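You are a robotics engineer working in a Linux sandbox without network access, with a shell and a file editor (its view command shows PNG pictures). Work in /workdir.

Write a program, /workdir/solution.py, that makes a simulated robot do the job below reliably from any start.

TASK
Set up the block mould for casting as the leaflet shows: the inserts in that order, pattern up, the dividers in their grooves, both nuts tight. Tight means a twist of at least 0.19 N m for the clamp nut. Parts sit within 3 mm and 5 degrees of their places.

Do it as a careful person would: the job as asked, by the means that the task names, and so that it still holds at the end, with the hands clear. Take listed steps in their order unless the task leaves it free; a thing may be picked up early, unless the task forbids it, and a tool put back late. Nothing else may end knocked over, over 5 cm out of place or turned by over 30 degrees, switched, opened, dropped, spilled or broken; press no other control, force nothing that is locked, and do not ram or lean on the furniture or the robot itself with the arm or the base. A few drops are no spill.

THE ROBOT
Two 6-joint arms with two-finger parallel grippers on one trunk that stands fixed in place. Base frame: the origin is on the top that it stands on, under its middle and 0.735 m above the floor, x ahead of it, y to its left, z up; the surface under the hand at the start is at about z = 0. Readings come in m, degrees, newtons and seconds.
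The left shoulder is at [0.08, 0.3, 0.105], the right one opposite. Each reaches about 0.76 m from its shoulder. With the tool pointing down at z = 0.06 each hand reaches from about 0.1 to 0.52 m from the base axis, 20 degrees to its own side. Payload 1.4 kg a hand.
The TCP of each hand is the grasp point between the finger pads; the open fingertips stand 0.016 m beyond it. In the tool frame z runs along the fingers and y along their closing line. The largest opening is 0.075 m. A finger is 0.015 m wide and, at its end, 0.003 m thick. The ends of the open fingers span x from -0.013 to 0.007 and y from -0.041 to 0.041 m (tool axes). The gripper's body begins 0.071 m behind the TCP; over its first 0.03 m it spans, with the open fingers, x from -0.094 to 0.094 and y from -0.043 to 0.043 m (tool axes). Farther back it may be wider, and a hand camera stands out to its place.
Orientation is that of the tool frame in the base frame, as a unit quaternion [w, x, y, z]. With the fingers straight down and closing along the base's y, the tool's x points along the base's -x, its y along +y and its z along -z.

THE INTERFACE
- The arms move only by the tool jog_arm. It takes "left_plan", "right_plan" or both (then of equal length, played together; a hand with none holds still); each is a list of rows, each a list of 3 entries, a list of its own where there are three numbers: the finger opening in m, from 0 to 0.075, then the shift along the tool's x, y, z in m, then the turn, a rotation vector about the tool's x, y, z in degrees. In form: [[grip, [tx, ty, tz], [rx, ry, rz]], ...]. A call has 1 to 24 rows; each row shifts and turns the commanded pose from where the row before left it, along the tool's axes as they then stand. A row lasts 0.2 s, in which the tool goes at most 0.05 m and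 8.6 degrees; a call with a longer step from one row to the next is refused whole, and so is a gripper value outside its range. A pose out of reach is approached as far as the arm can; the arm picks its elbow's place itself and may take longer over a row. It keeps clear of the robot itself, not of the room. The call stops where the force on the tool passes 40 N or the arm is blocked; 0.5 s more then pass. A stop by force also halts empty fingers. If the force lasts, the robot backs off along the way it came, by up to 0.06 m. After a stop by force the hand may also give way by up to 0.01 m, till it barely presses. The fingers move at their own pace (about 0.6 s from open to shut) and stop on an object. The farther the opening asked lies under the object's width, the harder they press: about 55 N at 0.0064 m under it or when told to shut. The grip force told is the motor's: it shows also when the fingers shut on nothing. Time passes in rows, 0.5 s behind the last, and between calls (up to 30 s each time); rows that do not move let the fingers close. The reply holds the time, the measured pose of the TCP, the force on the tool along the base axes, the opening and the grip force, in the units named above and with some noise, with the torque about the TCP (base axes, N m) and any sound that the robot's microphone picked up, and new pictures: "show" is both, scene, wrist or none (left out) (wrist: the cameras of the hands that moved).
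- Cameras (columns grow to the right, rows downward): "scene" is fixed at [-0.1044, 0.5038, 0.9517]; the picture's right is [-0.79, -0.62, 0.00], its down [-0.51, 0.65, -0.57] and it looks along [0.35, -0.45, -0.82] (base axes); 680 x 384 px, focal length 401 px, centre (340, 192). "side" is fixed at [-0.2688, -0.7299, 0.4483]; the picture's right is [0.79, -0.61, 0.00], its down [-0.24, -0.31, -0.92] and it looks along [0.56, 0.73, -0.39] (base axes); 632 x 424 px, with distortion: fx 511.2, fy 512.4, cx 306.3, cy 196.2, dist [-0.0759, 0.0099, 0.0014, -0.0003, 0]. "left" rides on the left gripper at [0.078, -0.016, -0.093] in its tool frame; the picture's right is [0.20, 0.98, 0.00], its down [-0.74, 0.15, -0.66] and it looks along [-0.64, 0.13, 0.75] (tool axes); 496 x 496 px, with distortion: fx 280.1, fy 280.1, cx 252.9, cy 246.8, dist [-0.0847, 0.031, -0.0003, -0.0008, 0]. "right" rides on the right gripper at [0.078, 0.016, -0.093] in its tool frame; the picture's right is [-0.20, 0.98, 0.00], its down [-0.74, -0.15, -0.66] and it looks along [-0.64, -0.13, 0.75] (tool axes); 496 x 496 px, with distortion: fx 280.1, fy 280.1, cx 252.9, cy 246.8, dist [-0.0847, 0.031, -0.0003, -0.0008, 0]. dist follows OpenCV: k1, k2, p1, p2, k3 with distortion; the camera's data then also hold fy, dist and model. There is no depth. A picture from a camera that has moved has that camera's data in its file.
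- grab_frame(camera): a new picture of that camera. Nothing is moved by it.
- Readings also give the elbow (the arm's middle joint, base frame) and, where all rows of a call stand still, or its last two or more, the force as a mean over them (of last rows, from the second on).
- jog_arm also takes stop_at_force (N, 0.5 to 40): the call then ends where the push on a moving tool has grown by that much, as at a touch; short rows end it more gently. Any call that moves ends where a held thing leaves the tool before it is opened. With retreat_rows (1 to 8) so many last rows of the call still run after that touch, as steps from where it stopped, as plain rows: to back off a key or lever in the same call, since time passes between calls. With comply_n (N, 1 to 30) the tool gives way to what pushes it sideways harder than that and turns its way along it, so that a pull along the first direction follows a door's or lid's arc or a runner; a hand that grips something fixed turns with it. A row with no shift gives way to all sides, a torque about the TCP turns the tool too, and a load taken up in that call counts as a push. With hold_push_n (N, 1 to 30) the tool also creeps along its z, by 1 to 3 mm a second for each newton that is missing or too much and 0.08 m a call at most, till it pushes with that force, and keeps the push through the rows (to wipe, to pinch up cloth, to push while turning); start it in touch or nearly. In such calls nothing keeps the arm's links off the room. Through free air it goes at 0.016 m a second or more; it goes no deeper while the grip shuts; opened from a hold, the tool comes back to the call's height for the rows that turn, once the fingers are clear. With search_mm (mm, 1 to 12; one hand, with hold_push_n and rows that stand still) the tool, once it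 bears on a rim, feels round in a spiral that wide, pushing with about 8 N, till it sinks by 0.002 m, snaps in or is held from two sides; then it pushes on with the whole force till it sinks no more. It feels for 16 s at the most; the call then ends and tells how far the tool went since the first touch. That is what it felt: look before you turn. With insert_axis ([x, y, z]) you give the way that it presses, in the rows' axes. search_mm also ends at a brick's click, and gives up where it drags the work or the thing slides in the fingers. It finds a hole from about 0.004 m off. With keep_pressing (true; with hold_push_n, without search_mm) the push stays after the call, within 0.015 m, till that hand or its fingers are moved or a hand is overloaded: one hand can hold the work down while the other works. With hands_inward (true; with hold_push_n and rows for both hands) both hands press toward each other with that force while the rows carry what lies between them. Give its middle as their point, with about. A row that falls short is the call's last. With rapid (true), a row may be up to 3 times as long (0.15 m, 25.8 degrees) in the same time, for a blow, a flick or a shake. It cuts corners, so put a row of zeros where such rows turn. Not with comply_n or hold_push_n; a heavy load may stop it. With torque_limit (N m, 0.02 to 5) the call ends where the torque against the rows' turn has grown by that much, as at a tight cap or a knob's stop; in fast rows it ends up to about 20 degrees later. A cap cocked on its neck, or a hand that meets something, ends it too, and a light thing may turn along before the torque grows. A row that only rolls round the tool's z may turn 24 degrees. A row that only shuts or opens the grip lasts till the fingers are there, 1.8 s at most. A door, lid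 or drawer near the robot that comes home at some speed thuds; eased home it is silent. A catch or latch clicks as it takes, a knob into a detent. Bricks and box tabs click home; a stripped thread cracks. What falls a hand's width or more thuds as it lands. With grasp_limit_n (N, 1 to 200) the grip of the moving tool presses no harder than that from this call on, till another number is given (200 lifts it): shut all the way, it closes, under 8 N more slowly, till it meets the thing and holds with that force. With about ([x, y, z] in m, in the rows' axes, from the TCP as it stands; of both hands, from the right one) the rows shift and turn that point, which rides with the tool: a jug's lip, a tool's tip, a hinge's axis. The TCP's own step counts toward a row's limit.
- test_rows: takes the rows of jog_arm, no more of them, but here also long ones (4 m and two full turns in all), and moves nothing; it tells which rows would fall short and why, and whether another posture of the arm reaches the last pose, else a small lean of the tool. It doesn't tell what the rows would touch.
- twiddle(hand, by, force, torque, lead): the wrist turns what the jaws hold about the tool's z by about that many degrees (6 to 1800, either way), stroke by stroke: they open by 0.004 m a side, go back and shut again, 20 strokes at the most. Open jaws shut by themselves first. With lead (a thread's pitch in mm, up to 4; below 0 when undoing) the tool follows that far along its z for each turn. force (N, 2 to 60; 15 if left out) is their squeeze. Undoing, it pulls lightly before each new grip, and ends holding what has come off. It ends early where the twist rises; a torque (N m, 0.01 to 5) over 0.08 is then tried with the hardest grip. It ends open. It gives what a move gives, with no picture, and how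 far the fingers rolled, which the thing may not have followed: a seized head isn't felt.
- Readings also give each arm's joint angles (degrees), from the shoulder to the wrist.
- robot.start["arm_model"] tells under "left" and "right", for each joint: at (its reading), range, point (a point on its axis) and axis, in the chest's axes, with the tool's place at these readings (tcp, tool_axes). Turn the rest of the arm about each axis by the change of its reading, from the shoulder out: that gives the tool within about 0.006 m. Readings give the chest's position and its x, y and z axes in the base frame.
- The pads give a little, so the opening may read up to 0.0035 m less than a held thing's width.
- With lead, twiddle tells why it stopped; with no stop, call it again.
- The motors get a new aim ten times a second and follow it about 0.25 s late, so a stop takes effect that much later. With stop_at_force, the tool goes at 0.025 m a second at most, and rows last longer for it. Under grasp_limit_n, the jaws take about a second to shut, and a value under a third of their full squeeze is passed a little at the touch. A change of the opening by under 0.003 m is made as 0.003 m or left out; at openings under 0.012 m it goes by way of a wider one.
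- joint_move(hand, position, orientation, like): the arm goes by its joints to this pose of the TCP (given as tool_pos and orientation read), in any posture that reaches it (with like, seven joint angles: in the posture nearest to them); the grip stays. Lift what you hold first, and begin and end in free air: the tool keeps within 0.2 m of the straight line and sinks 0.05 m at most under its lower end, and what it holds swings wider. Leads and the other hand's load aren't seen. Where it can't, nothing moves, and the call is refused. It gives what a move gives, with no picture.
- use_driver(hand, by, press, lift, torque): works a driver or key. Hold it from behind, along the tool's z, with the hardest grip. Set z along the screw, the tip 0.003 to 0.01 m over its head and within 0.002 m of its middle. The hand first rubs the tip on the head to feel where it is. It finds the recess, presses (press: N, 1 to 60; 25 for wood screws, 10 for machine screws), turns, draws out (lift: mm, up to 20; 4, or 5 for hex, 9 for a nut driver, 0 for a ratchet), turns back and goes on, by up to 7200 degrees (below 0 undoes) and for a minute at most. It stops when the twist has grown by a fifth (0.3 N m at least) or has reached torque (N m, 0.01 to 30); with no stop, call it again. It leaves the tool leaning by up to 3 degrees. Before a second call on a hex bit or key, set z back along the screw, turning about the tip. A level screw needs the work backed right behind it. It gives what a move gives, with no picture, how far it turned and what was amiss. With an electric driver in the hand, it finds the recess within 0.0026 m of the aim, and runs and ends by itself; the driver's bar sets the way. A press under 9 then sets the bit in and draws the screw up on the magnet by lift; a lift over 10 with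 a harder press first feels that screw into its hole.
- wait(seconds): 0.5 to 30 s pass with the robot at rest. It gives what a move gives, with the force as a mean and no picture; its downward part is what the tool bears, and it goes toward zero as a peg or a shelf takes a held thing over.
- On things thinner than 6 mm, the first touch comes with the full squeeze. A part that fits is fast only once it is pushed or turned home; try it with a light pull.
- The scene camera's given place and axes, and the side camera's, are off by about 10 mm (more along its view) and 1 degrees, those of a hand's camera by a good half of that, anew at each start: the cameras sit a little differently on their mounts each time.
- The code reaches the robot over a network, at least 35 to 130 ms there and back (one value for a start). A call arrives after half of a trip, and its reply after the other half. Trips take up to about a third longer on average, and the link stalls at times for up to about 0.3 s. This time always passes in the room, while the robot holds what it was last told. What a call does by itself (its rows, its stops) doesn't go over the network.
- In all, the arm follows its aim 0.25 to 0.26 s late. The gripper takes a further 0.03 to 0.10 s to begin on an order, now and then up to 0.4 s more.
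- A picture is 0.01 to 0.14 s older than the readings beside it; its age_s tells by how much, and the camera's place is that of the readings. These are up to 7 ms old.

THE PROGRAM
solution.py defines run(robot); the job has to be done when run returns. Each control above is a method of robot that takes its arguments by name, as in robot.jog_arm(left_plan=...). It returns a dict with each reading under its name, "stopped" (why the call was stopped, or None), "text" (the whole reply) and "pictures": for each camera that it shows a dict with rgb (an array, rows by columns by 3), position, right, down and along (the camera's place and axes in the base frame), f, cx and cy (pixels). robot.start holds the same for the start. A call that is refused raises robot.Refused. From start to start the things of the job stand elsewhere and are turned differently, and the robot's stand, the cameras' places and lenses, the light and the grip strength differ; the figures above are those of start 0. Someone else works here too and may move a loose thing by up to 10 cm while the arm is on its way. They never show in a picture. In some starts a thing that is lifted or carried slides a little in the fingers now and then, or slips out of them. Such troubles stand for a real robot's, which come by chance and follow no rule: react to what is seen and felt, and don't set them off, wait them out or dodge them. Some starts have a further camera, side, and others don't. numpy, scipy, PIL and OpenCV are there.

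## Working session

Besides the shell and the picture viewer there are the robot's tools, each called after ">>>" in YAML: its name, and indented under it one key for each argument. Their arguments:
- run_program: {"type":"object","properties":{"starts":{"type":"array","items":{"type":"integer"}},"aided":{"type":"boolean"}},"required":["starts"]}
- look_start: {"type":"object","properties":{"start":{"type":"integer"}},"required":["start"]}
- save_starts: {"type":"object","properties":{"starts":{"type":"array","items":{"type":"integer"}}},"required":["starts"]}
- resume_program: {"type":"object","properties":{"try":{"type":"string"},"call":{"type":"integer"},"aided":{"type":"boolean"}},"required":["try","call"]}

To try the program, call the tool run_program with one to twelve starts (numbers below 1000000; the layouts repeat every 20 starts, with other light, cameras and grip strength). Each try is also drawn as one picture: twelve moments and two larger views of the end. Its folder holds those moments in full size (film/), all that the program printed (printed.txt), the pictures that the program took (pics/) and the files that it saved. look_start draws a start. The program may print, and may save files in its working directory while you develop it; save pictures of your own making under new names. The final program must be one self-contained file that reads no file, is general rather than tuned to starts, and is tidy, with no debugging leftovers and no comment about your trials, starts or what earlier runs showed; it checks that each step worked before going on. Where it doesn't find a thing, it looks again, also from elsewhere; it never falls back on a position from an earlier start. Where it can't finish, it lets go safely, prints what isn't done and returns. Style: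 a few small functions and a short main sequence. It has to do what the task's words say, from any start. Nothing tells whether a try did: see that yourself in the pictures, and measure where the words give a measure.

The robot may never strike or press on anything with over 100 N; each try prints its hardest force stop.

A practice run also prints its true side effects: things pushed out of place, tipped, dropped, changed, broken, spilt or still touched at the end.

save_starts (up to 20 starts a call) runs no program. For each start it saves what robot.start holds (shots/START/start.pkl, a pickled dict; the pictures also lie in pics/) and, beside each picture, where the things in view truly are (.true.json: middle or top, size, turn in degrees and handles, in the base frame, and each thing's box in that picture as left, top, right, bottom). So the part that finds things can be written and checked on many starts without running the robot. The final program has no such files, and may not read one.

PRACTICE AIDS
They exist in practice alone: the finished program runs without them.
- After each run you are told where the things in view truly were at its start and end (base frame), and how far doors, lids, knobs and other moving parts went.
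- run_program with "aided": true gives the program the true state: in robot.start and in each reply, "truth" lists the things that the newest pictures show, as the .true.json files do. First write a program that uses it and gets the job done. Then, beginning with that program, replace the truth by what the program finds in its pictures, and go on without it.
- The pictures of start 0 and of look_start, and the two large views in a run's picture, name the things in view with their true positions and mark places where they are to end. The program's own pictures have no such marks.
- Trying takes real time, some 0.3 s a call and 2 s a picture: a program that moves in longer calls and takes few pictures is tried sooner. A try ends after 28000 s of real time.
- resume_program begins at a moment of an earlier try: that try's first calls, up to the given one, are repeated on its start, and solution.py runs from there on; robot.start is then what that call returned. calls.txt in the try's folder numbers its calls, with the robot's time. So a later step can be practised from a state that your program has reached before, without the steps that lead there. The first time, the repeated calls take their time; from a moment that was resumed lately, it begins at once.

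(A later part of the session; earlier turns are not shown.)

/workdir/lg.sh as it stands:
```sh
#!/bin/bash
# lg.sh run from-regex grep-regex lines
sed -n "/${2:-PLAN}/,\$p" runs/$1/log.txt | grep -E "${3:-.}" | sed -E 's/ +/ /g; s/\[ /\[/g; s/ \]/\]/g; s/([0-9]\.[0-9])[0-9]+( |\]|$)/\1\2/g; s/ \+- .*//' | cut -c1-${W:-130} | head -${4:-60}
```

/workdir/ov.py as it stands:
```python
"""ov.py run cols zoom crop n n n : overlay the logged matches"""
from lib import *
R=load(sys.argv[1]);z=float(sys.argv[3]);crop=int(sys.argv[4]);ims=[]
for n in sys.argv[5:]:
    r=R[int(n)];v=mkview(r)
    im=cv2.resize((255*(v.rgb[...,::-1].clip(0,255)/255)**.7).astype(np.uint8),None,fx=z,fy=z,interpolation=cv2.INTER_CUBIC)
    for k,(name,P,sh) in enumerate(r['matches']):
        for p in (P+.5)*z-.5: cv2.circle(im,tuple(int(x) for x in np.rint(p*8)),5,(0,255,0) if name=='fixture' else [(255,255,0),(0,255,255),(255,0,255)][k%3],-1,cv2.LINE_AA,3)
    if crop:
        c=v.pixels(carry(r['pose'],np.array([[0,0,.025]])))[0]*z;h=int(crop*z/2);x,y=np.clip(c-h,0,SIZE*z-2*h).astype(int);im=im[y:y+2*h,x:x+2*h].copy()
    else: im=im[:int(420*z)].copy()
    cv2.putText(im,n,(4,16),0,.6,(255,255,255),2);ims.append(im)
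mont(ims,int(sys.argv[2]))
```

View /workdir/v/a.png

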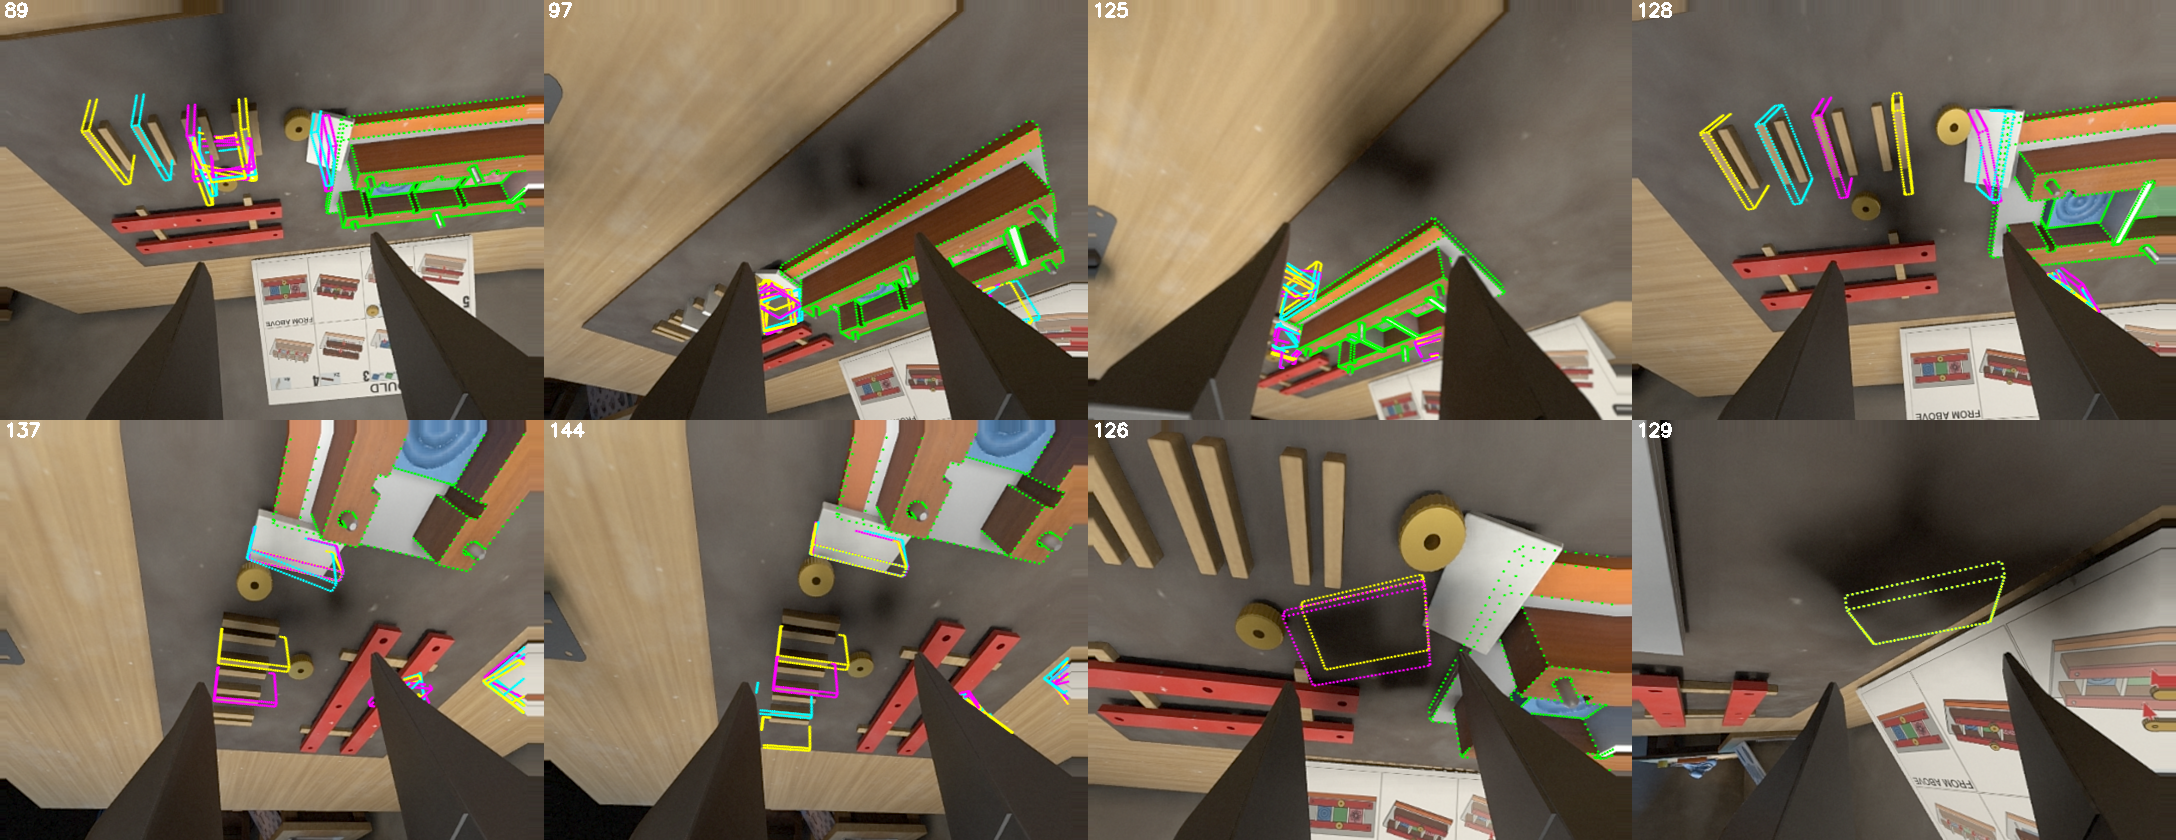

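```bash
cd /workdir && tail -12 runs/032_start46/log.txt | cut -c1-160; for s in 73 69; do echo == $s; W=150 ./lg.sh 032_start$s DROPPED '^ *(PLAN|TROUBLE|MOULD|seen|inspect|pick|closed|RESULT|RETRY|CHECKPOINT|jog|SOUND|DROPPED)' 36; done
```

```text
                                                  ^^^^^^^^^^^^^^^^^^^^^^^^^^^^^^^^^^
RuntimeError: dev time cap

  travel right 3 clear 20 [  8.05  11.13 110.07  61.97   1.31  10.83]
   settle 50.05 [ 38.7   22.7   34.42   5.51 -13.31   0.55] lag [-0.37  2.18  1.04  1.98  1.79 -0.21]
   settle 49.05 [ 38.04  22.53  30.17   5.58 -12.18  -0.85] lag [-0.76  3.    2.25  3.    3.   -1.06]
   settle 48.35 [ 37.7   21.75  29.56   5.59 -12.07  -0.96] lag [-1.1  3.   3.   3.   3.  -1.9]
   down 0 [-43.66   8.77  58.79   2.59  11.51  -0.35] [5.3, 9.7, 19.5]
   down 1 [-43.58   8.84  58.88   2.59  11.51  -0.47] [6.4, 7.9, 19.6]
   down 2 [-43.66   8.77  58.79   2.59  11.51  -0.47] [7.3, 8.4, 22.8]
   down 3 [-43.6    8.85  58.58   2.59  11.51  -0.47] [7.5, 9.4, 24.5]
  travel right 1 clear 29 [-46.86  -6.12  92.22  79.3   -0.26   1.98]
== 73
DROPPED rail 289.5
PLAN rail (False, 'left', array([-2. , -2.04, 37.76, -122.05, -122.05, -10.6]), array([339.53, 333.1 , 9.5 , 0. , 0. , 32.4]))
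 inspect v55 fit 0.8 [0.8] tilt 1 [-2. -4. -4. -0. 0. -1.] TRUE [0.7 -1.7 2.1] tilt 0 dyaw -0.4
 pick v56 fit 0.8 [] tilt 1 [1. 1. 1. -0. -0. 0.] TRUE [0.1 -2.1 1.2] tilt 0 dyaw -0.5
 closed 21.6 54.1 [-0.5 0. 0.6 -0. -0.0 -0.]
PLAN rail (True, 'left', array([-2. , 4.6 , 37.55, 119.84, 119.84, -14.7]), array([428.75, 35.68, 21.5 , 0. , 0. , 2.4]))
 inspect v58 fit 0.9 [0.9] tilt 1 [-1. -5. -2. -0. -0. 0.] TRUE [-0.4 2.4 1.] tilt 0 dyaw -0.1
 pick v59 fit 0.9 [] tilt 1 [-0. -1. -0. -0. -0. 0.] TRUE [-0.6 3.1 1.4] tilt 0 dyaw -0.1
 closed 21.6 53.4 [0.9 0. 0.2 -0. 0.3 -0.]
RETRY rail TRUE [3. 1. 59.5] tilt 1 dyaw 0.0
RESULT rail v69 0.8 0.8 proud 0.2 [0.5 -0. -0.1 0.1 -0.3 0.0] TRUE [1. 1. 0.5] tilt 0 dyaw 0.0
CHECKPOINT 4 rail call 265 t 443.9
PLAN rail (True, 'left', array([-2. , -2.69, 37.4 , -123.66, 123.66, 7.5]), array([352.82, 32.39, 21.5 , -0. , -0. , -177.5]))
 inspect v70 fit 0.6 [0.8] tilt 1 [-5. -3. -0. -0. -0. -0.] TRUE [-20.7 6. -11.6] tilt 90 dyaw -179.5
PLAN rail (False, 'left', array([16.5 , -55.25, 20. , -69.28, -69.28, 69.2]), array([248.58, 328.16, 14.37, -33.88, -0.73, -174.3]))
 inspect v71 fit 0.7 [0.7] tilt 90 [-5. 2. 2. -0. -0. 1.] TRUE [3.3 -1.6 2.9] tilt 90 dyaw 107.8
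 pick v72 fit 0.7 [] tilt 90 [1. -2. -1. 0. 0. 0.] TRUE [0.9 -1.5 1.8] tilt 90 dyaw 155.5
 closed 39.5 54.0 [1.4 0. 0.8 -0. 0.4 0.]
 jog left 17 {} F [2.4, 2.9, 1.3] t 474.5 | stopped in row 7 (left hand): the held thing left the tool; the commanded pose is now the measured one lef
TROUBLE the way is not clear TRUE [29.2 0.5 -56.8] tilt 90 dyaw -36.3
MOULD [-0. 0. 0. 0. 0. 0.]
 seen v75 rail 0.7 0.5 tilt 9 0 TRUE [45.2 9.9 -10.9] tilt 90 dyaw -179.9
 seen v75 rail 0.7 0.5 tilt 90 1 TRUE [17.4 -2.6 1.4] tilt 90 dyaw 68.4
PLAN rail (False, 'left', array([16.5 , -55.25, 20. , -69.28, -69.28, 69.2]), array([248.58, 328.16, 14.37, -33.88, -0.73, -174.3]))
 inspect v76 fit 0.8 [0.8] tilt 90 [-5. -14. 3. -1. -0. 1.] TRUE [3.6 -1.5 3.] tilt 90 dyaw 43.7
 pick v77 fit 0.7 [] tilt 90 [0. -2. -0. 0. 0. 0.] TRUE [1.7 -2. 3.] tilt 90 dyaw 26.5
 closed 39.7 54.4 [-0.4 0. -0.8 -0. 0.1 0.]
 seen v79 rail 0.9 0.7 tilt 90 0 TRUE [2.9 -2.7 3.3] tilt 90 dyaw -89.8
PLAN rail (False, 'left', array([16.5 , -0.75, 20. , 69.28, -69.28, -69.2]), array([258.96, 88.39, 14.37, -33.88, -0.73, -174.3]))
 inspect v80 fit 0.7 [0.6] tilt 90 [-4. 0. 1. -0. -0. -2.] TRUE [1.8 -2.3 1.6] tilt 90 dyaw 91.4
 pick v81 fit 0.7 [] tilt 90 [-1. 1. -0. 0. -0. 0.] TRUE [2. -1.5 2.1] tilt 90 dyaw -121.6
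TROUBLE the fingers met something TRUE [2. -1.5 2.1] tilt 90 dyaw -121.6
MOULD [0. 0. 0. 0. 0. 0.]
 seen v83 rail 0.9 0.7 tilt 90 0 TRUE [2.8 -3.4 2.2] tilt 90 dyaw -84.1
PLAN rail (False, 'left', array([16.5 , 27.25, 20. , 69.28, -69.28, -69.2]), array([264.16, -31.5 , 14.37, -33.88, -0.73, -174.3]))
 inspect v84 fit 0.7 [0.6] tilt 90 [-17. 10. 7. -1. -0. -4.] TRUE [-4.5 7.3 15.4] tilt 90 dyaw 92.6
== 69
DROPPED rail 324.2
PLAN rail (False, 'left', array([17.05, -51.4 , 20. , -62.08, -79.46, 79.4]), array([333.42, 430.93, 14.37, 22.97, -13.29, 118.1]))
 inspect v58 fit 0.8 [0.8] tilt 90 [-3. -2. 2. -0. 0. 1.] TRUE [1. -1. 2.4] tilt 90 dyaw -131.5
 pick v59 fit 0.8 [] tilt 90 [0. -1. 0. -0. 0. -0.] TRUE [0.6 -0.4 2.1] tilt 90 dyaw -140.9
 closed 39.6 53.2 [0.5 0. -1.1 -0. 0.0 0.]
 seen v61 rail 0.8 0.7 tilt 89 0 TRUE [16.5 5. 3.7] tilt 90 dyaw 6.0
 seen v61 rail 0.8 0.6 tilt 3 1 TRUE [-16.6 2.6 9.8] tilt 0 dyaw -0.7
PLAN rail (False, 'left', array([17.05, -51.4 , 20. , -62.08, -79.46, 79.4]), array([333.42, 430.93, 14.37, 22.97, -13.29, 118.1]))
 inspect v62 fit 0.8 [0.8] tilt 89 [-2. -17. 1. 0. -0. 1.] TRUE [1.3 -2.5 1.8] tilt 90 dyaw -30.8
 pick v63 fit 0.7 [] tilt 89 [-0. -0. -0. 0. -0. -0.] TRUE [1.1 -3. 1.8] tilt 90 dyaw -31.8
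 closed 39.6 53.2 [-0.2 0. -1.7 0. -0.2 -0.]
 seen v65 rail 0.6 0.5 tilt 4 0 TRUE [28.6 0.7 -12.7] tilt 90 dyaw 179.8
 seen v65 rail 0.7 0.5 tilt 92 1 TRUE [-11.3 -10.3 3.4] tilt 90 dyaw 158.9
 seen v65 rail 0.5 0.3 tilt 0 1 TRUE [-19. -0.4 -1.1] tilt 0 dyaw -2.3
PLAN rail (False, 'left', array([-20.5 , 0.75, 20. , 69.28, 69.28, 69.2]), array([251.89, 122.99, 12.87, 0.02, 22. , -0.1]))
 inspect v66 fit 0.7 [0.9] tilt 92 [5. 1. -1. 0. 0. 1.] TRUE [-11.5 -8.9 2.1] tilt 90 dyaw 172.9
PLAN rail (False, 'left', array([17.05, -51.4 , 20. , -62.08, -79.46, 79.4]), array([333.42, 430.93, 14.37, 22.97, -13.29, 118.1]))
 inspect v67 fit 0.8 [0.8] tilt 90 [-3. -1. -1. -0. -0. 0.] TRUE [1.1 -3.7 1.4] tilt 90 dyaw -109.9
 pick v68 fit 0.8 [] tilt 90 [-0. -0. 0. -0. -0. -0.] TRUE [0.8 -3.5 1.6] tilt 90 dyaw -115.6
 closed 39.4 52.7 [-0.7 0. -0.6 -0. -0.1 -0.]
 seen v70 rail 0.8 0.6 tilt 89 0 TRUE [3.1 -3.4 3.1] tilt 90 dyaw -37.5
 seen v70 rail 0.5 0.3 tilt 3 1 TRUE [-29.1 5.1 5.5] tilt 0 dyaw -0.1
PLAN rail (False, 'left', array([17.05, -51.4 , 20. , -62.08, -79.46, 79.4]), array([333.42, 430.93, 14.37, 22.97, -13.29, 118.1]))
 inspect v71 fit 0.7 [0.8] tilt 89 [-4. -1. 1. 0. -0. -0.] TRUE [1.8 -3.1 1.7] tilt 90 dyaw -28.3
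 pick v72 fit 0.7 [] tilt 89 [0. -0. 0. -0. -0. 0.] TRUE [1.6 -3. 1.7] tilt 90 dyaw -28.7
 closed 39.4 52.5 [0.2 0. 1.1 -0. -0.3 -0.]
 seen v74 rail 0.8 0.7 tilt 89 0 TRUE [2.9 -2.6 3.] tilt 90 dyaw -34.1
 seen v74 rail 0.5 0.3 tilt 2 1 TRUE [-11.9 -2.6 1.2] tilt 0 dyaw 1.7
PLAN rail (False, 'left', array([17.05, -51.4 , 20. , -62.08, -79.46, 79.4]), array([333.42, 430.93, 14.37, 22.97, -13.29, 118.1]))
 inspect v75 fit 0.8 [0.8] tilt 89 [-4. -1. 1. 0. -0. -0.] TRUE [1.4 -2.7 1.5] tilt 90 dyaw -29.2
 pick v76 fit 0.8 [] tilt 89 [-0. -0. 0. 0. -0. -0.] TRUE [0.9 -2.8 1.7] tilt 90 dyaw -28.7
 closed 39.6 53.2 [-0.6 0. -1.7 -0. -0.3 0.]
 seen v78 rail 0.8 0.6 tilt 89 0 TRUE [14.6 4.4 3.3] tilt 90 dyaw -3.3
 seen v78 rail 0.6 0.3 tilt 0 1 TRUE [-19.2 -0.5 0.2] tilt 0 dyaw -1.5
PLAN rail (False, 'left', array([17.05, -51.4 , 20. , -62.08, -79.46, 79.4]), array([333.42, 430.93, 14.37, 22.97, -13.29, 118.1]))
 inspect v79 fit 0.8 [0.7] tilt 89 [-2. -15. -0. 0. -0. 1.] TRUE [1.8 -2.9 1.7] tilt 90 dyaw -37.1
```

```bash
cd /workdir && W=170 ./lg.sh 032_start69 DROPPED '^ *(PLAN|TROUBLE|MOULD|seen|closed|held|down|settle|travel|jog|SOUND|DROPPED)' 34; for s in 76 ; do echo == $s; W=150 ./lg.sh 032_start$s DROPPED '^ *(PLAN|TROUBLE|seen|RESULT|RETRY|CHECKPOINT|jog|SOUND|DROPPED)' 30; done
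```

```text
DROPPED rail 324.2
PLAN rail (False, 'left', array([17.05, -51.4 , 20. , -62.08, -79.46, 79.4]), array([333.42, 430.93, 14.37, 22.97, -13.29, 118.1]))
 travel left 2 clear 22 [4.1 28.1 80.2 61.7 8.4 34.1]
 settle 3.8 [-1.3 0.7 -3.4 0.0 0.3 0.0] lag [0.0 -0.0 -0.3 0.1 -0.0 -0.0]
 settle 1.5 [1.1 0.2 -0.9 -0.1 0.0 0.0] lag [0.0 -0.2 -0.1 0.0 -0.0 -0.0]
 closed 39.6 53.2 [0.5 0. -1.1 -0. 0.0 0.]
 held fit 0.7 0.7 v60 b0/2 0 [0.5 0.0 -1.5 -0.0 0.2 -0.0] TRUE [-0.4 -0.8 1.4] tilt 90 dyaw 69.0
 travel left 3 clear 17 [50.3 37.6 93.7 63.1 69. 19.2]
 down 0 [3.4 -1.4 1.1 -1.0 -1.4 -0.4] [0.3, -0.7, -0.3]
 down 0 [-0.8 -0.4 -2.3 -0.1 -0.1 -0.2] [-0.9, 0.4, 1.7]
 down 0 [-1.8 -1.5 -2.2 -0.0 0.0 0.1] [-0.3, -0.1, 1.9]
 travel left 1 clear 31 [24.6 7.7 85.0 84. 1.0 2.2]
 seen v61 rail 0.8 0.7 tilt 89 0 TRUE [16.5 5. 3.7] tilt 90 dyaw 6.0
 seen v61 rail 0.8 0.6 tilt 3 1 TRUE [-16.6 2.6 9.8] tilt 0 dyaw -0.7
PLAN rail (False, 'left', array([17.05, -51.4 , 20. , -62.08, -79.46, 79.4]), array([333.42, 430.93, 14.37, 22.97, -13.29, 118.1]))
 travel left 1 clear 22 [20.1 15.0 98.6 54.2 -0.4 -9.7]
 settle 2.2 [1.4 0.9 1.2 0.1 -0.3 0.0] lag [0.0 -0.1 -0.0 0.1 -0.0 -0.0]
 settle 2.1 [-0.4 1.1 -1.7 -0.1 0.1 0.3] lag [-0.0 -0.3 -0.1 0.1 -0.1 0.0]
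 closed 39.6 53.2 [-0.2 0. -1.7 0. -0.2 -0.]
 held fit 0.8 0.8 v64 b0/2 0 [-0.6 0.0 -1.9 -0. -0.0 0.1] TRUE [1.7 -3.9 0.8] tilt 90 dyaw 12.0
 travel left 2 clear 19 [50.2 37.6 93.7 63.5 68.8 19.4]
 down 0 [2.9 -0.7 2.4 -1.1 -1.5 -0.6] [0.1, -0.8, -1.4]
 down 0 [-0.3 -0.1 -1.7 -0.1 -0.9 -0.5] [-0.5, 0.8, 0.8]
 down 0 [-1.4 -1.5 -1.7 -0.0 -0.1 -0.1] [-0.6, 0.7, 1.5]
 travel left 1 clear 31 [24.6 7.6 84.9 84.1 1.0 2.2]
 seen v65 rail 0.6 0.5 tilt 4 0 TRUE [28.6 0.7 -12.7] tilt 90 dyaw 179.8
 seen v65 rail 0.7 0.5 tilt 92 1 TRUE [-11.3 -10.3 3.4] tilt 90 dyaw 158.9
 seen v65 rail 0.5 0.3 tilt 0 1 TRUE [-19. -0.4 -1.1] tilt 0 dyaw -2.3
PLAN rail (False, 'left', array([-20.5 , 0.75, 20. , 69.28, 69.28, 69.2]), array([251.89, 122.99, 12.87, 0.02, 22. , -0.1]))
 travel left 1 clear 29 [21.1 22.2 88.5 69.7 3.0 -8.4]
PLAN rail (False, 'left', array([17.05, -51.4 , 20. , -62.08, -79.46, 79.4]), array([333.42, 430.93, 14.37, 22.97, -13.29, 118.1]))
 travel left 1 clear 22 [19.6 17.9 94.3 55. -1.7 -9.4]
 settle 2.5 [2.1 -0.0 1.2 -0.2 -0.1 0.] lag [-0.0 -0.4 0.1 0. -0.1 0.0]
 settle 1.2 [-0.7 0.1 -0.8 0.1 0.2 0.0] lag [-0.0 -0.4 0.1 0. -0.0 0.0]
== 76
DROPPED rail 343.7
PLAN rail (True, 'left', array([-2. , 6.43, 37.46, 115.82, 115.82, -21.4]), array([417.31, -9.92, 21.5 , 0. , 0. , -2.7]))
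RESULT rail v62 0.7 0.7 proud -5.3 [3.2 -18.8 -11.6 3.0 -2.7 0.3] TRUE [1. -1. 0.5] tilt 0 dyaw 0.0
CHECKPOINT 4 rail call 250 t 426.0
PLAN rail (False, 'left', array([-20.5 , 27.25, 20. , -69.28, 69.28, -69.2]), array([474.09, 352.64, 12.87, 12.05, 19.74, -61.9]))
 seen v66 rail 0.6 0.5 tilt 3 0 TRUE [15.8 -11.2 -1.8] tilt 90 dyaw -179.5
 seen v66 rail 0.6 0.5 tilt 2 1 TRUE [15.3 -2.3 -3.5] tilt 90 dyaw 176.3
PLAN rail (False, 'left', array([-2. , 4.6 , 37.55, 119.84, 119.84, -14.7]), array([351.91, 293.6 , 9.5 , 0. , 0. , 177.2]))
PLAN rail (False, 'left', array([-20.62, -8.17, 20. , -80.31, 48.25, -48.2]), array([476.95, 353.26, 12.87, 17.79, 16.95, -91.5]))
TROUBLE a move was refused TRUE [-2.5 -4.7 70.2] tilt 91 dyaw 144.2
 seen v72 rail 0.7 0.5 tilt 3 0 TRUE [36.3 1.3 -6.8] tilt 90 dyaw 179.9
 seen v72 rail 0.7 0.6 tilt 89 1 TRUE [41.9 19.2 4.5] tilt 90 dyaw 75.6
PLAN rail (False, 'left', array([-20.62, -8.17, 20. , -80.31, 48.25, -48.2]), array([476.95, 353.26, 12.87, 17.79, 16.95, -91.5]))
PLAN rail (False, 'left', array([-21.05, 51.4 , 20. , -75.34, 58.86, -58.8]), array([474.09, 352.64, 12.87, 12.05, 19.74, -61.9]))
 seen v77 rail 0.7 0.6 tilt 89 0 TRUE [-2.2 -5.3 4.5] tilt 90 dyaw 80.1
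PLAN rail (False, 'left', array([-21.05, 51.4 , 20. , -75.34, 58.86, -58.8]), array([474.09, 352.64, 12.87, 12.05, 19.74, -61.9]))
 seen v81 rail 0.7 0.6 tilt 3 0 TRUE [20.3 -9.2 -5.4] tilt 90 dyaw -179.0
 seen v81 rail 0.6 0.5 tilt 91 1 TRUE [99.6 50.1 1.1] tilt 90 dyaw 165.6
PLAN rail (False, 'left', array([-2. , 4.6 , 37.55, 119.84, 119.84, -14.7]), array([355.91, 293.4 , 9.5 , 0. , 0. , -2.7]))
PLAN rail (False, 'left', array([-21.05, 51.4 , 20. , -75.34, 58.86, -58.8]), array([474.09, 352.64, 12.87, 12.05, 19.74, -61.9]))
TROUBLE the rail is not where it was TRUE [-59.4 -30.6 2.4] tilt 90 dyaw 141.0
 seen v86 rail 0.7 0.6 tilt 90 0 TRUE [2.2 -4.6 2.8] tilt 90 dyaw 61.9
PLAN rail (False, 'left', array([-20.5 , 27.25, 20. , -69.28, 69.28, -69.2]), array([474.09, 352.64, 12.87, 12.05, 19.74, -61.9]))
 seen v90 rail 0.8 0.7 tilt 90 0 TRUE [0.9 -5.2 3.] tilt 90 dyaw -83.0
PLAN rail (False, 'left', array([-21.05, -60.6 , 20. , -75.34, 58.86, -58.8]), array([354.23, 358.44, 12.87, 12.05, 19.74, -61.9]))
 seen v94 rail 0.6 0.4 tilt 7 0 TRUE [-49.5 -48. -6.5] tilt 90 dyaw -0.2
 seen v94 rail 0.7 0.5 tilt 90 1 TRUE [51.6 23.7 2.5] tilt 90 dyaw 75.3
PLAN rail (False, 'left', array([-20.5 , 27.25, 20. , -69.28, 69.28, -69.2]), array([474.09, 352.64, 12.87, 12.05, 19.74, -61.9]))
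 seen v98 rail 0.8 0.7 tilt 90 0 TRUE [0.6 -5.2 3.1] tilt 90 dyaw -64.4
PLAN rail (False, 'left', array([-21.05, -60.6 , 20. , -75.34, 58.86, -58.8]), array([354.23, 358.44, 12.87, 12.05, 19.74, -61.9]))
```

```bash
cd /workdir && ls runs/032_start69 | grep -v '^v[0-9]' | head -20; python3 ov.py 032_start69 3 1 0 58 60 61 64 65 66
```

```text
calls.txt
ck103.pkl
ck141.pkl
ck194.pkl
ck484.pkl
ck60.pkl
film
film.png
log.txt
pics
printed.txt
solution.py
truth.pkl
views.pkl
```

View /workdir/v/a.png

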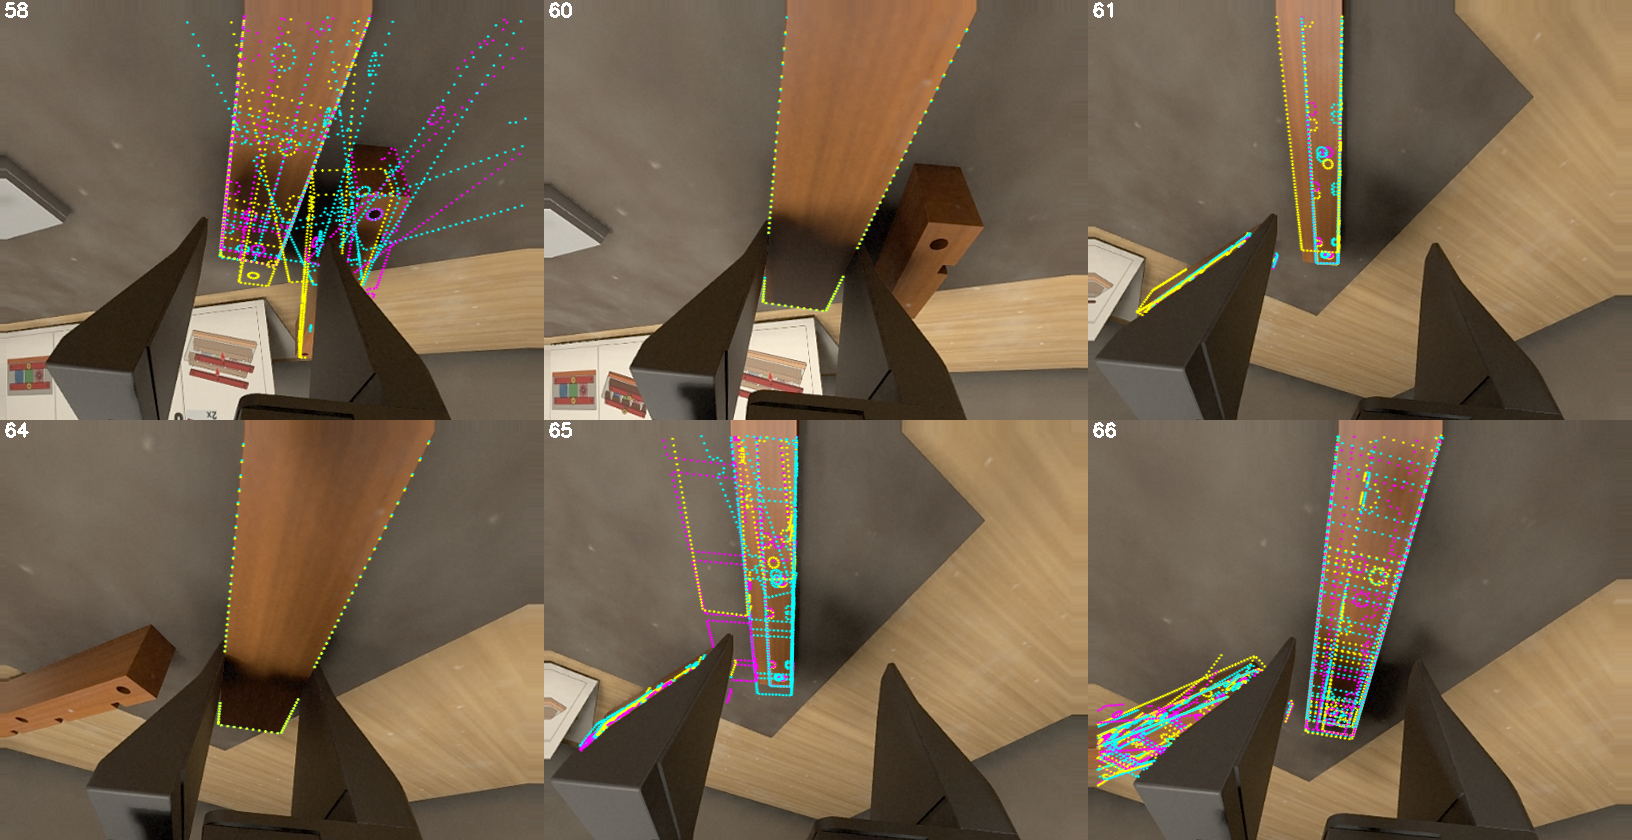

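```bash
cd /workdir && echo == 73; W=170 ./lg.sh 032_start73 'inspect v84' '^ *(PLAN|TROUBLE|MOULD|seen|closed|inspect|pick|jog|SOUND|v[0-9]+ (fixture|plate))' 24; echo == 71; W=150 ./lg.sh 032_start71 DROPPED '^ *(PLAN|TROUBLE|RESULT|RETRY|CHECKPOINT|jog|SOUND|DROPPED|closed)' 40
```

```text
== 73
 inspect v84 fit 0.7 [0.6] tilt 90 [-17. 10. 7. -1. -0. -4.] TRUE [-4.5 7.3 15.4] tilt 90 dyaw 92.6
 v85 fixture n181 0.6 [-0.3 -0.1 3.4 -0.4 -0.9 0.0]
 pick v85 fit 0.8 [] tilt 90 [4. -1. 0. -0. -0. 1.] TRUE [-4.7 6.3 11.6] tilt 90 dyaw 93.2
 closed 39.7 54.1 [-0.4 0. -0.5 -0. 0.1 0.]
 v86 fixture n111 0.7 [-0.0 -0.1 0.2 -0.6 -0.3 0.0]
 v86 fixture n122 0.6 [-0.0 -0.9 -1.8 -0.5 0.3 -0.2]
TROUBLE no rail was found TRUE [22.5 11.9 -24.5] tilt 90 dyaw 3.0
== 71
DROPPED divider 543.9
TROUBLE dev drop TRUE [-10.7 -36.6 -49.6] tilt 0 dyaw 0.1
PLAN divider (False, 'right', array([-2.69, 0. , 43.4 , 0. , 173. , 0.]), array([276.96, -164.73, 9.5 , 0. , 0. , 32.3]))
 closed 5.0 52.9 [-0.6 0. -0.5 0. -0.1 0.]
PLAN divider (False, 'right', array([-2.69, 0. , 43.4 , 0. , 173. , 0.]), array([276.96, -164.73, 9.5 , 0. , 0. , 32.3]))
 closed 5.0 52.3 [-0.0 0. 0.4 0. 0.3 0.]
PLAN divider (False, 'right', array([-2.69, 0. , 43.4 , 0. , 173. , 0.]), array([276.96, -164.73, 9.5 , 0. , 0. , 32.3]))
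 closed 5.0 53.1 [-0.7 0. 1.0 0. 0.4 0.]
PLAN divider (False, 'right', array([-2.69, 0. , 43.4 , 0. , 173. , 0.]), array([276.96, -164.73, 9.5 , 0. , 0. , 32.3]))
 closed 5.0 53.0 [0.4 0. 0.5 0. 0.1 0.]
PLAN divider (False, 'right', array([-2.69, 0. , 43.4 , 0. , 173. , 0.]), array([276.96, -164.73, 9.5 , 0. , 0. , 32.3]))
 closed 5.0 52.8 [-0.9 0. 1.3 0. 0.0 0.]
PLAN divider (False, 'right', array([-2.69, 0. , 43.4 , 0. , 173. , 0.]), array([276.96, -164.73, 9.5 , 0. , 0. , 32.3]))
 closed 5.0 53.1 [-0.7 0. 1.1 0. -0.0 0.]
PLAN divider (False, 'right', array([-2.69, 0. , 43.4 , 0. , 173. , 0.]), array([276.96, -164.73, 9.5 , 0. , 0. , 32.3]))
 closed 5.0 52.3 [0.1 0. 1.4 0. 0.2 0.]
PLAN divider (False, 'right', array([-2.69, 0. , 43.4 , 0. , 173. , 0.]), array([276.96, -164.73, 9.5 , 0. , 0. , 32.3]))
 closed 5.0 53.2 [0.5 0. 0.9 0. -0.0 0.]
PLAN divider (False, 'right', array([-2.69, 0. , 43.4 , 0. , 173. , 0.]), array([276.96, -164.73, 9.5 , 0. , 0. , 32.3]))
 closed 5.0 52.9 [0.4 0. 1.1 0. 0.0 0.]
PLAN divider (False, 'right', array([-2.69, 0. , 43.4 , 0. , 173. , 0.]), array([276.96, -164.73, 9.5 , 0. , 0. , 32.3]))
 closed 5.0 52.9 [0.0 0. 1.3 0. -0.0 0.]
PLAN divider (False, 'right', array([-2.69, 0. , 43.4 , 0. , 173. , 0.]), array([276.96, -164.73, 9.5 , 0. , 0. , 32.3]))
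 closed 5.0 52.7 [0.3 0. 1.3 0. 0.0 0.]
PLAN divider (False, 'right', array([-2.69, 0. , 43.4 , 0. , 173. , 0.]), array([276.96, -164.73, 9.5 , 0. , 0. , 32.3]))
 closed 5.0 53.1 [-0.2 0. 1.5 0. 0.1 0.]
PLAN divider (False, 'right', array([-2.69, 0. , 43.4 , 0. , 173. , 0.]), array([276.96, -164.73, 9.5 , 0. , 0. , 32.3]))
 closed 5.0 52.8 [-0.8 0. 1.2 0. -0.0 0.]
PLAN divider (False, 'right', array([-2.69, 0. , 43.4 , 0. , 173. , 0.]), array([276.96, -164.73, 9.5 , 0. , 0. , 32.3]))
 closed 4.8 52.9 [0.0 0. 0.9 0. 0.4 0.]
```

```bash
cd /workdir && echo == 68; W=170 ./lg.sh 032_start68 'CHECKPOINT 11' '^ *(PLAN|TROUBLE|RESULT|RETRY|CHECKPOINT|jog|SOUND|closed|seen|inspect|pick|nut|felt)' 50
```

```text
== 68
CHECKPOINT 11 clamp bar call 583 t 941.2
PLAN nut (True, 'right', array([-2.3 , -3.99, 19.63, -83.78, 145.12, 10.2]), array([369.57, 71.07, 69.5 , 0. , 0. , -13.2]))
 inspect v138 fit 0.8 [0.8] tilt 15 [4. -1. -2. -4. -2. -0.] TRUE [2.7 3.4 2.] tilt 14
 pick v139 fit 0.8 [] tilt 16 [-1. 0. -2. 1. 1. -0.] TRUE [2.6 2. 3.2] tilt 14
 closed 24.3 57.4 [0.7 0. 0.6 0. 0.4 -0.]
 felt -1.5 1.9 [0.5 0.5 -0.6] TRUE [0.8 0.3 0.] tilt 5
 nut [-0.7 -0.9 6.2] TRUE [0.8 0.9 0.3] tilt 0 TRUE [-0. -0. 6.5] tilt 0
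RESULT nut v149 0.7 0.7 proud -0.3 [-0.1 -0.1 -0.8 -1.3 2.1 -0.] TRUE [-0. -0. -0.] tilt 0
CHECKPOINT 12 nut call 627 t 1033.2
PLAN nut (True, 'right', array([3.46, 0.93, 20.13, 177.23, 23.33, -10.8]), array([293.6 , 68.69, 69.5 , -0. , -0. , -133.2]))
 inspect v150 fit 0.2 [] tilt 9 [0. 8. -0. 5. 2. -0.] TRUE [-212.9 46.2 3.8] tilt 90
TROUBLE the nut is not where it was TRUE [-205.8 43.1 2.9] tilt 90
 seen v154 nut 0.7 0.5 tilt 35 0 TRUE [11.7 8.2 6.4] tilt 90
PLAN nut (False, 'right', array([-6.31, 0. , 18.39, 157.43, -0. , 87.2]), array([206.77, 125.99, 12.5 , -0.34, 22. , 1.7]))
TROUBLE the way is not clear TRUE [11.7 8.2 2.4] tilt 90
 seen v156 nut 0.6 0.5 tilt 89 0 TRUE [6.4 3.5 2.2] tilt 90
PLAN nut (False, 'right', array([-8.96, 0. , 14.15, 0. , 122. , 0.]), array([208.35, 123.45, 12.5 , -11.86, 19.82, 61.]))
 inspect v157 fit 0.7 [0.7] tilt 88 [7. -2. 3. -4. -1. -0.] TRUE [3.6 5.9 6.9] tilt 90
 pick v158 fit 0.7 [] tilt 89 [5. 2. 2. -4. 1. -0.] TRUE [1.2 3.4 12.1] tilt 90
TROUBLE the fingers met something TRUE [1.2 3.4 12.1] tilt 90
 seen v160 nut 0.5 0.4 tilt 70 0 TRUE [10.3 2.6 2.9] tilt 90
PLAN nut (False, 'right', array([-8.96, -2.4 , 16.95, -93.45, -12.3 , -138.5]), array([206.47, 9.93, 22.6 , 22.11, 88.01, -22.1]))
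 inspect v161 fit 0.6 [0.8] tilt 71 [-8. -3. -3. 2. 2. 0.] TRUE [4.4 2.3 -5.7] tilt 90
PLAN nut (False, 'right', array([-8.57, 0. , 7.78, 77.49, -0. , 162.4]), array([201.77, 125.84, 22.6 , -1.41, 89.99, 1.4]))
 inspect v162 fit 0.8 [0.8] tilt 91 [1. -1. 0. -1. -0. -0.] TRUE [2.3 2.5 -1.] tilt 90
 pick v163 fit 0.8 [] tilt 90 [0. 0. -0. -0. -1. 0.] TRUE [1.9 2.7 -0.8] tilt 90
 closed 24.2 56.8 [-2.8 -0. 2.0 -0. -0.4 -0.]
 seen v165 nut 0.7 0.6 tilt 90 0 TRUE [-0.7 2.1 2.6] tilt 90
PLAN nut (False, 'right', array([-8.57, 0. , 7.78, 77.49, -0. , 162.4]), array([201.77, 125.84, 22.6 , -1.41, 89.99, 1.4]))
 inspect v166 fit 0.8 [0.6] tilt 90 [21. 3. -1. -2. -1. -0.] TRUE [-0. -0.8 20.9] tilt 90
 pick v167 fit 0.7 [] tilt 88 [-1. 0. -2. -0. -1. -0.] TRUE [2.3 -1.2 19.5] tilt 90
TROUBLE the fingers met something TRUE [2.3 -1.2 19.5] tilt 90
 seen v169 nut 0.5 0.4 tilt 57 0 TRUE [-4.2 8.8 2.1] tilt 90
PLAN nut (False, 'left', array([-8.65, -2.32, 14.15, -15.95, 121.18, 8.8]), array([360.59, 373.53, 12.5 , 11.17, 20.07, -57.4]))
 inspect v170 fit 0.5 [0.6] tilt 55 [-1. 5. -2. -11. -3. 0.] TRUE [-7.1 2.4 0.5] tilt 90
PLAN nut (False, 'right', array([-7.41, 0. , 17.19, 149.23, -0. , 100.6]), array([206.77, 125.99, 12.5 , -0.34, 22. , 1.7]))
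 inspect v171 fit 0.4 [0.5] tilt 87 [-4. 1. -2. 4. 22. -0.] TRUE [-1.7 1.5 -0.2] tilt 90
PLAN nut (True, 'right', array([0.9 , -0. , 20.8 , 179.32, -0. , 15.6]), array([293.6 , 68.69, 69.5 , 0. , 0. , -13.2]))
 inspect v172 fit 0.4 [] tilt 60 [-4. -0. -7. 0. 2. -0.] TRUE [-0.5 0.5 1.] tilt 90
 pick v173 fit 0.4 [] tilt 60 [1. 1. -5. 2. 0. 0.] TRUE [-5. 0.7 4.1] tilt 90
 closed 24.3 56.5 [1.2 0. 0.0 -0. 0.2 0.]
 felt 10.0 -7.0 [-0.5 0.1 -0.8] TRUE [-1.7 0.3 -5.] tilt 150
 nut [4.9 -0.5 11.6] TRUE [-1.7 -0.2 -5.1] tilt 151 TRUE [3. -1. 6.5] tilt 151
RETRY nut TRUE [3. -1. 6.5] tilt 151
 felt 4.6 -4.3 [-0.1 0.0 -0.9] TRUE [-0.9 0.2 0.] tilt 173
 nut [2.0 0.0 4.4] TRUE [-1. -0. 0.] tilt 172 TRUE [1. 0. 4.5] tilt 172
RESULT nut v193 0.4 0.5 proud -13.0 [0.1 -0.0 -13.1 -0.7 -0.3 0.] TRUE [1. 0. -6.] tilt 180
CHECKPOINT 13 nut call 967 t 1448.2
 jog left 21 {'torque_limit': 0.2} F [1.1, 0.2, 0.7] t 1628.0 | stopped in row 21 (left hand): the torque grew by the amount asked; the commanded pose is now the measured
CHECKPOINT 14 tight call 1100 t 1666.3
```

```bash
cd /workdir && W=150 ./lg.sh 032_start71 DROPPED '^ *(PLAN|TROUBLE|seen|inspect)' 16; grep -E 'KNOWN nut' runs/032_start68/log.txt; W=170 ./lg.sh 032_start68 'DROPPED' '^ *(PLAN|TROUBLE|CHECKPOINT|jog|SOUND)' 24;  python3 ov.py 032_start71 3 1 0 $(W=150 ./lg.sh 032_start71 DROPPED '^ *(seen)' 12 | awk '{print substr($2,2)}' | uniq | head -6)
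```

```text
TROUBLE dev drop TRUE [-10.7 -36.6 -49.6] tilt 0 dyaw 0.1
 seen v80 divider 0.8 0.6 tilt 0 1 TRUE [0.4 -0.1 -0.1] tilt 0 dyaw 0.2
 seen v80 divider 0.8 0.6 tilt 1 1 TRUE [-0.2 -0.2 0.4] tilt 0 dyaw 0.4
 seen v80 divider 0.7 0.5 tilt 89 1 TRUE [-22.1 -16.4 18.8] tilt 0 dyaw 88.7
 seen v81 divider 0.8 0.6 tilt 0 1 TRUE [-0.2 -0.6 0.5] tilt 0 dyaw -0.2
 seen v81 divider 0.8 0.6 tilt 0 1 TRUE [-0.1 -0.5 0.3] tilt 0 dyaw -0.1
 seen v81 divider 0.7 0.5 tilt 75 0 TRUE [-1.3 26.9 -26.7] tilt 0 dyaw 24.9
 seen v81 divider 0.8 0.5 tilt 90 0 TRUE [-16.2 70.3 -22.1] tilt 0 dyaw -38.1
PLAN divider (False, 'right', array([-2.69, 0. , 43.4 , 0. , 173. , 0.]), array([276.96, -164.73, 9.5 , 0. , 0. , 32.3]))
 inspect v82 fit 0.8 [] tilt 0 [-1. 0. -1. 0. -0. -1.] TRUE [1. -0.5 0.1] tilt 0 dyaw 0.5
PLAN divider (False, 'right', array([-2.69, 0. , 43.4 , 0. , 173. , 0.]), array([276.96, -164.73, 9.5 , 0. , 0. , 32.3]))
 inspect v85 fit 0.8 [] tilt 0 [-1. -1. -1. 0. -0. 0.] TRUE [0.6 -0.8 -0.5] tilt 0 dyaw -0.1
PLAN divider (False, 'right', array([-2.69, 0. , 43.4 , 0. , 173. , 0.]), array([276.96, -164.73, 9.5 , 0. , 0. , 32.3]))
 inspect v88 fit 0.8 [] tilt 0 [0. 1. -0. 0. 0. -0.] TRUE [0.5 -1.5 0.1] tilt 0 dyaw 0.3
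PLAN divider (False, 'right', array([-2.69, 0. , 43.4 , 0. , 173. , 0.]), array([276.96, -164.73, 9.5 , 0. , 0. , 32.3]))
 inspect v91 fit 0.9 [] tilt 0 [-0. -1. -1. 0. -0. -0.] TRUE [0.4 -1.1 0.6] tilt 0 dyaw 0.3
KNOWN nut 0.47 tilt 7 TRUE [38.2  0.1  5.9] tilt 15
KNOWN nut 0.75 tilt 16 TRUE [ 2.2  0.1 -1.4] tilt 15
TROUBLE dev drop TRUE [-9.6 29. -66.1] tilt 90 dyaw 63.6
PLAN divider (True, 'right', array([-6.43, 0. , 43.46, 0. , 159. , 0.]), array([330.71, 97.86, 21.5 , 0. , 0. , 1.7]))
CHECKPOINT 7 divider call 368 t 529.1
PLAN divider (True, 'right', array([-4.6 , 0. , 43.55, 0. , 166. , 0.]), array([332.46, 41.89, 21.5 , 0. , 0. , 1.7]))
CHECKPOINT 8 divider call 421 t 639.9
PLAN divider (False, 'right', array([-0. , 15.22, 38.44, 96.18, -96.18, 46.9]), array([209.76, 126.09, 9.5 , 0. , 0. , 91.7]))
PLAN divider (True, 'right', array([-4.6 , 0. , 43.55, 0. , 166. , 0.]), array([334.22, -14.08, 21.5 , 0. , 0. , 1.7]))
CHECKPOINT 9 divider call 501 t 787.9
PLAN clamp bar (True, 'right', array([0. , 6.43, 17.46, 115.82, 115.82, -21.4]), array([369.57, 71.07, 61.5 , -0. , -0. , -178.2]))
 jog right 4 {} F [-0.2, 0.6, -1.4] t 804.3 | stopped in row 4 (right hand): the held thing left the tool; the commanded pose is now the measured one right joints allow a
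TROUBLE the way is not clear TRUE [-4.7 -2.2 -82.9] tilt 0 dyaw 3.8
PLAN clamp bar (True, 'right', array([0. , 6.43, 17.46, 115.82, 115.82, -21.4]), array([369.57, 71.07, 61.5 , -0. , -0. , -178.2]))
CHECKPOINT 10 clamp bar call 553 t 881.7
PLAN clamp bar (True, 'right', array([0. , 4.6 , 17.55, 119.84, 119.84, -14.7]), array([293.6 , 68.69, 61.5 , -0. , -0. , -178.2]))
CHECKPOINT 11 clamp bar call 583 t 941.2
PLAN nut (True, 'right', array([-2.3 , -3.99, 19.63, -83.78, 145.12, 10.2]), array([369.57, 71.07, 69.5 , 0. , 0. , -13.2]))
CHECKPOINT 12 nut call 627 t 1033.2
PLAN nut (True, 'right', array([3.46, 0.93, 20.13, 177.23, 23.33, -10.8]), array([293.6 , 68.69, 69.5 , -0. , -0. , -133.2]))
TROUBLE the nut is not where it was TRUE [-205.8 43.1 2.9] tilt 90
PLAN nut (False, 'right', array([-6.31, 0. , 18.39, 157.43, -0. , 87.2]), array([206.77, 125.99, 12.5 , -0.34, 22. , 1.7]))
TROUBLE the way is not clear TRUE [11.7 8.2 2.4] tilt 90
PLAN nut (False, 'right', array([-8.96, 0. , 14.15, 0. , 122. , 0.]), array([208.35, 123.45, 12.5 , -11.86, 19.82, 61.]))
TROUBLE the fingers met something TRUE [1.2 3.4 12.1] tilt 90
PLAN nut (False, 'right', array([-8.96, -2.4 , 16.95, -93.45, -12.3 , -138.5]), array([206.47, 9.93, 22.6 , 22.11, 88.01, -22.1]))
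```

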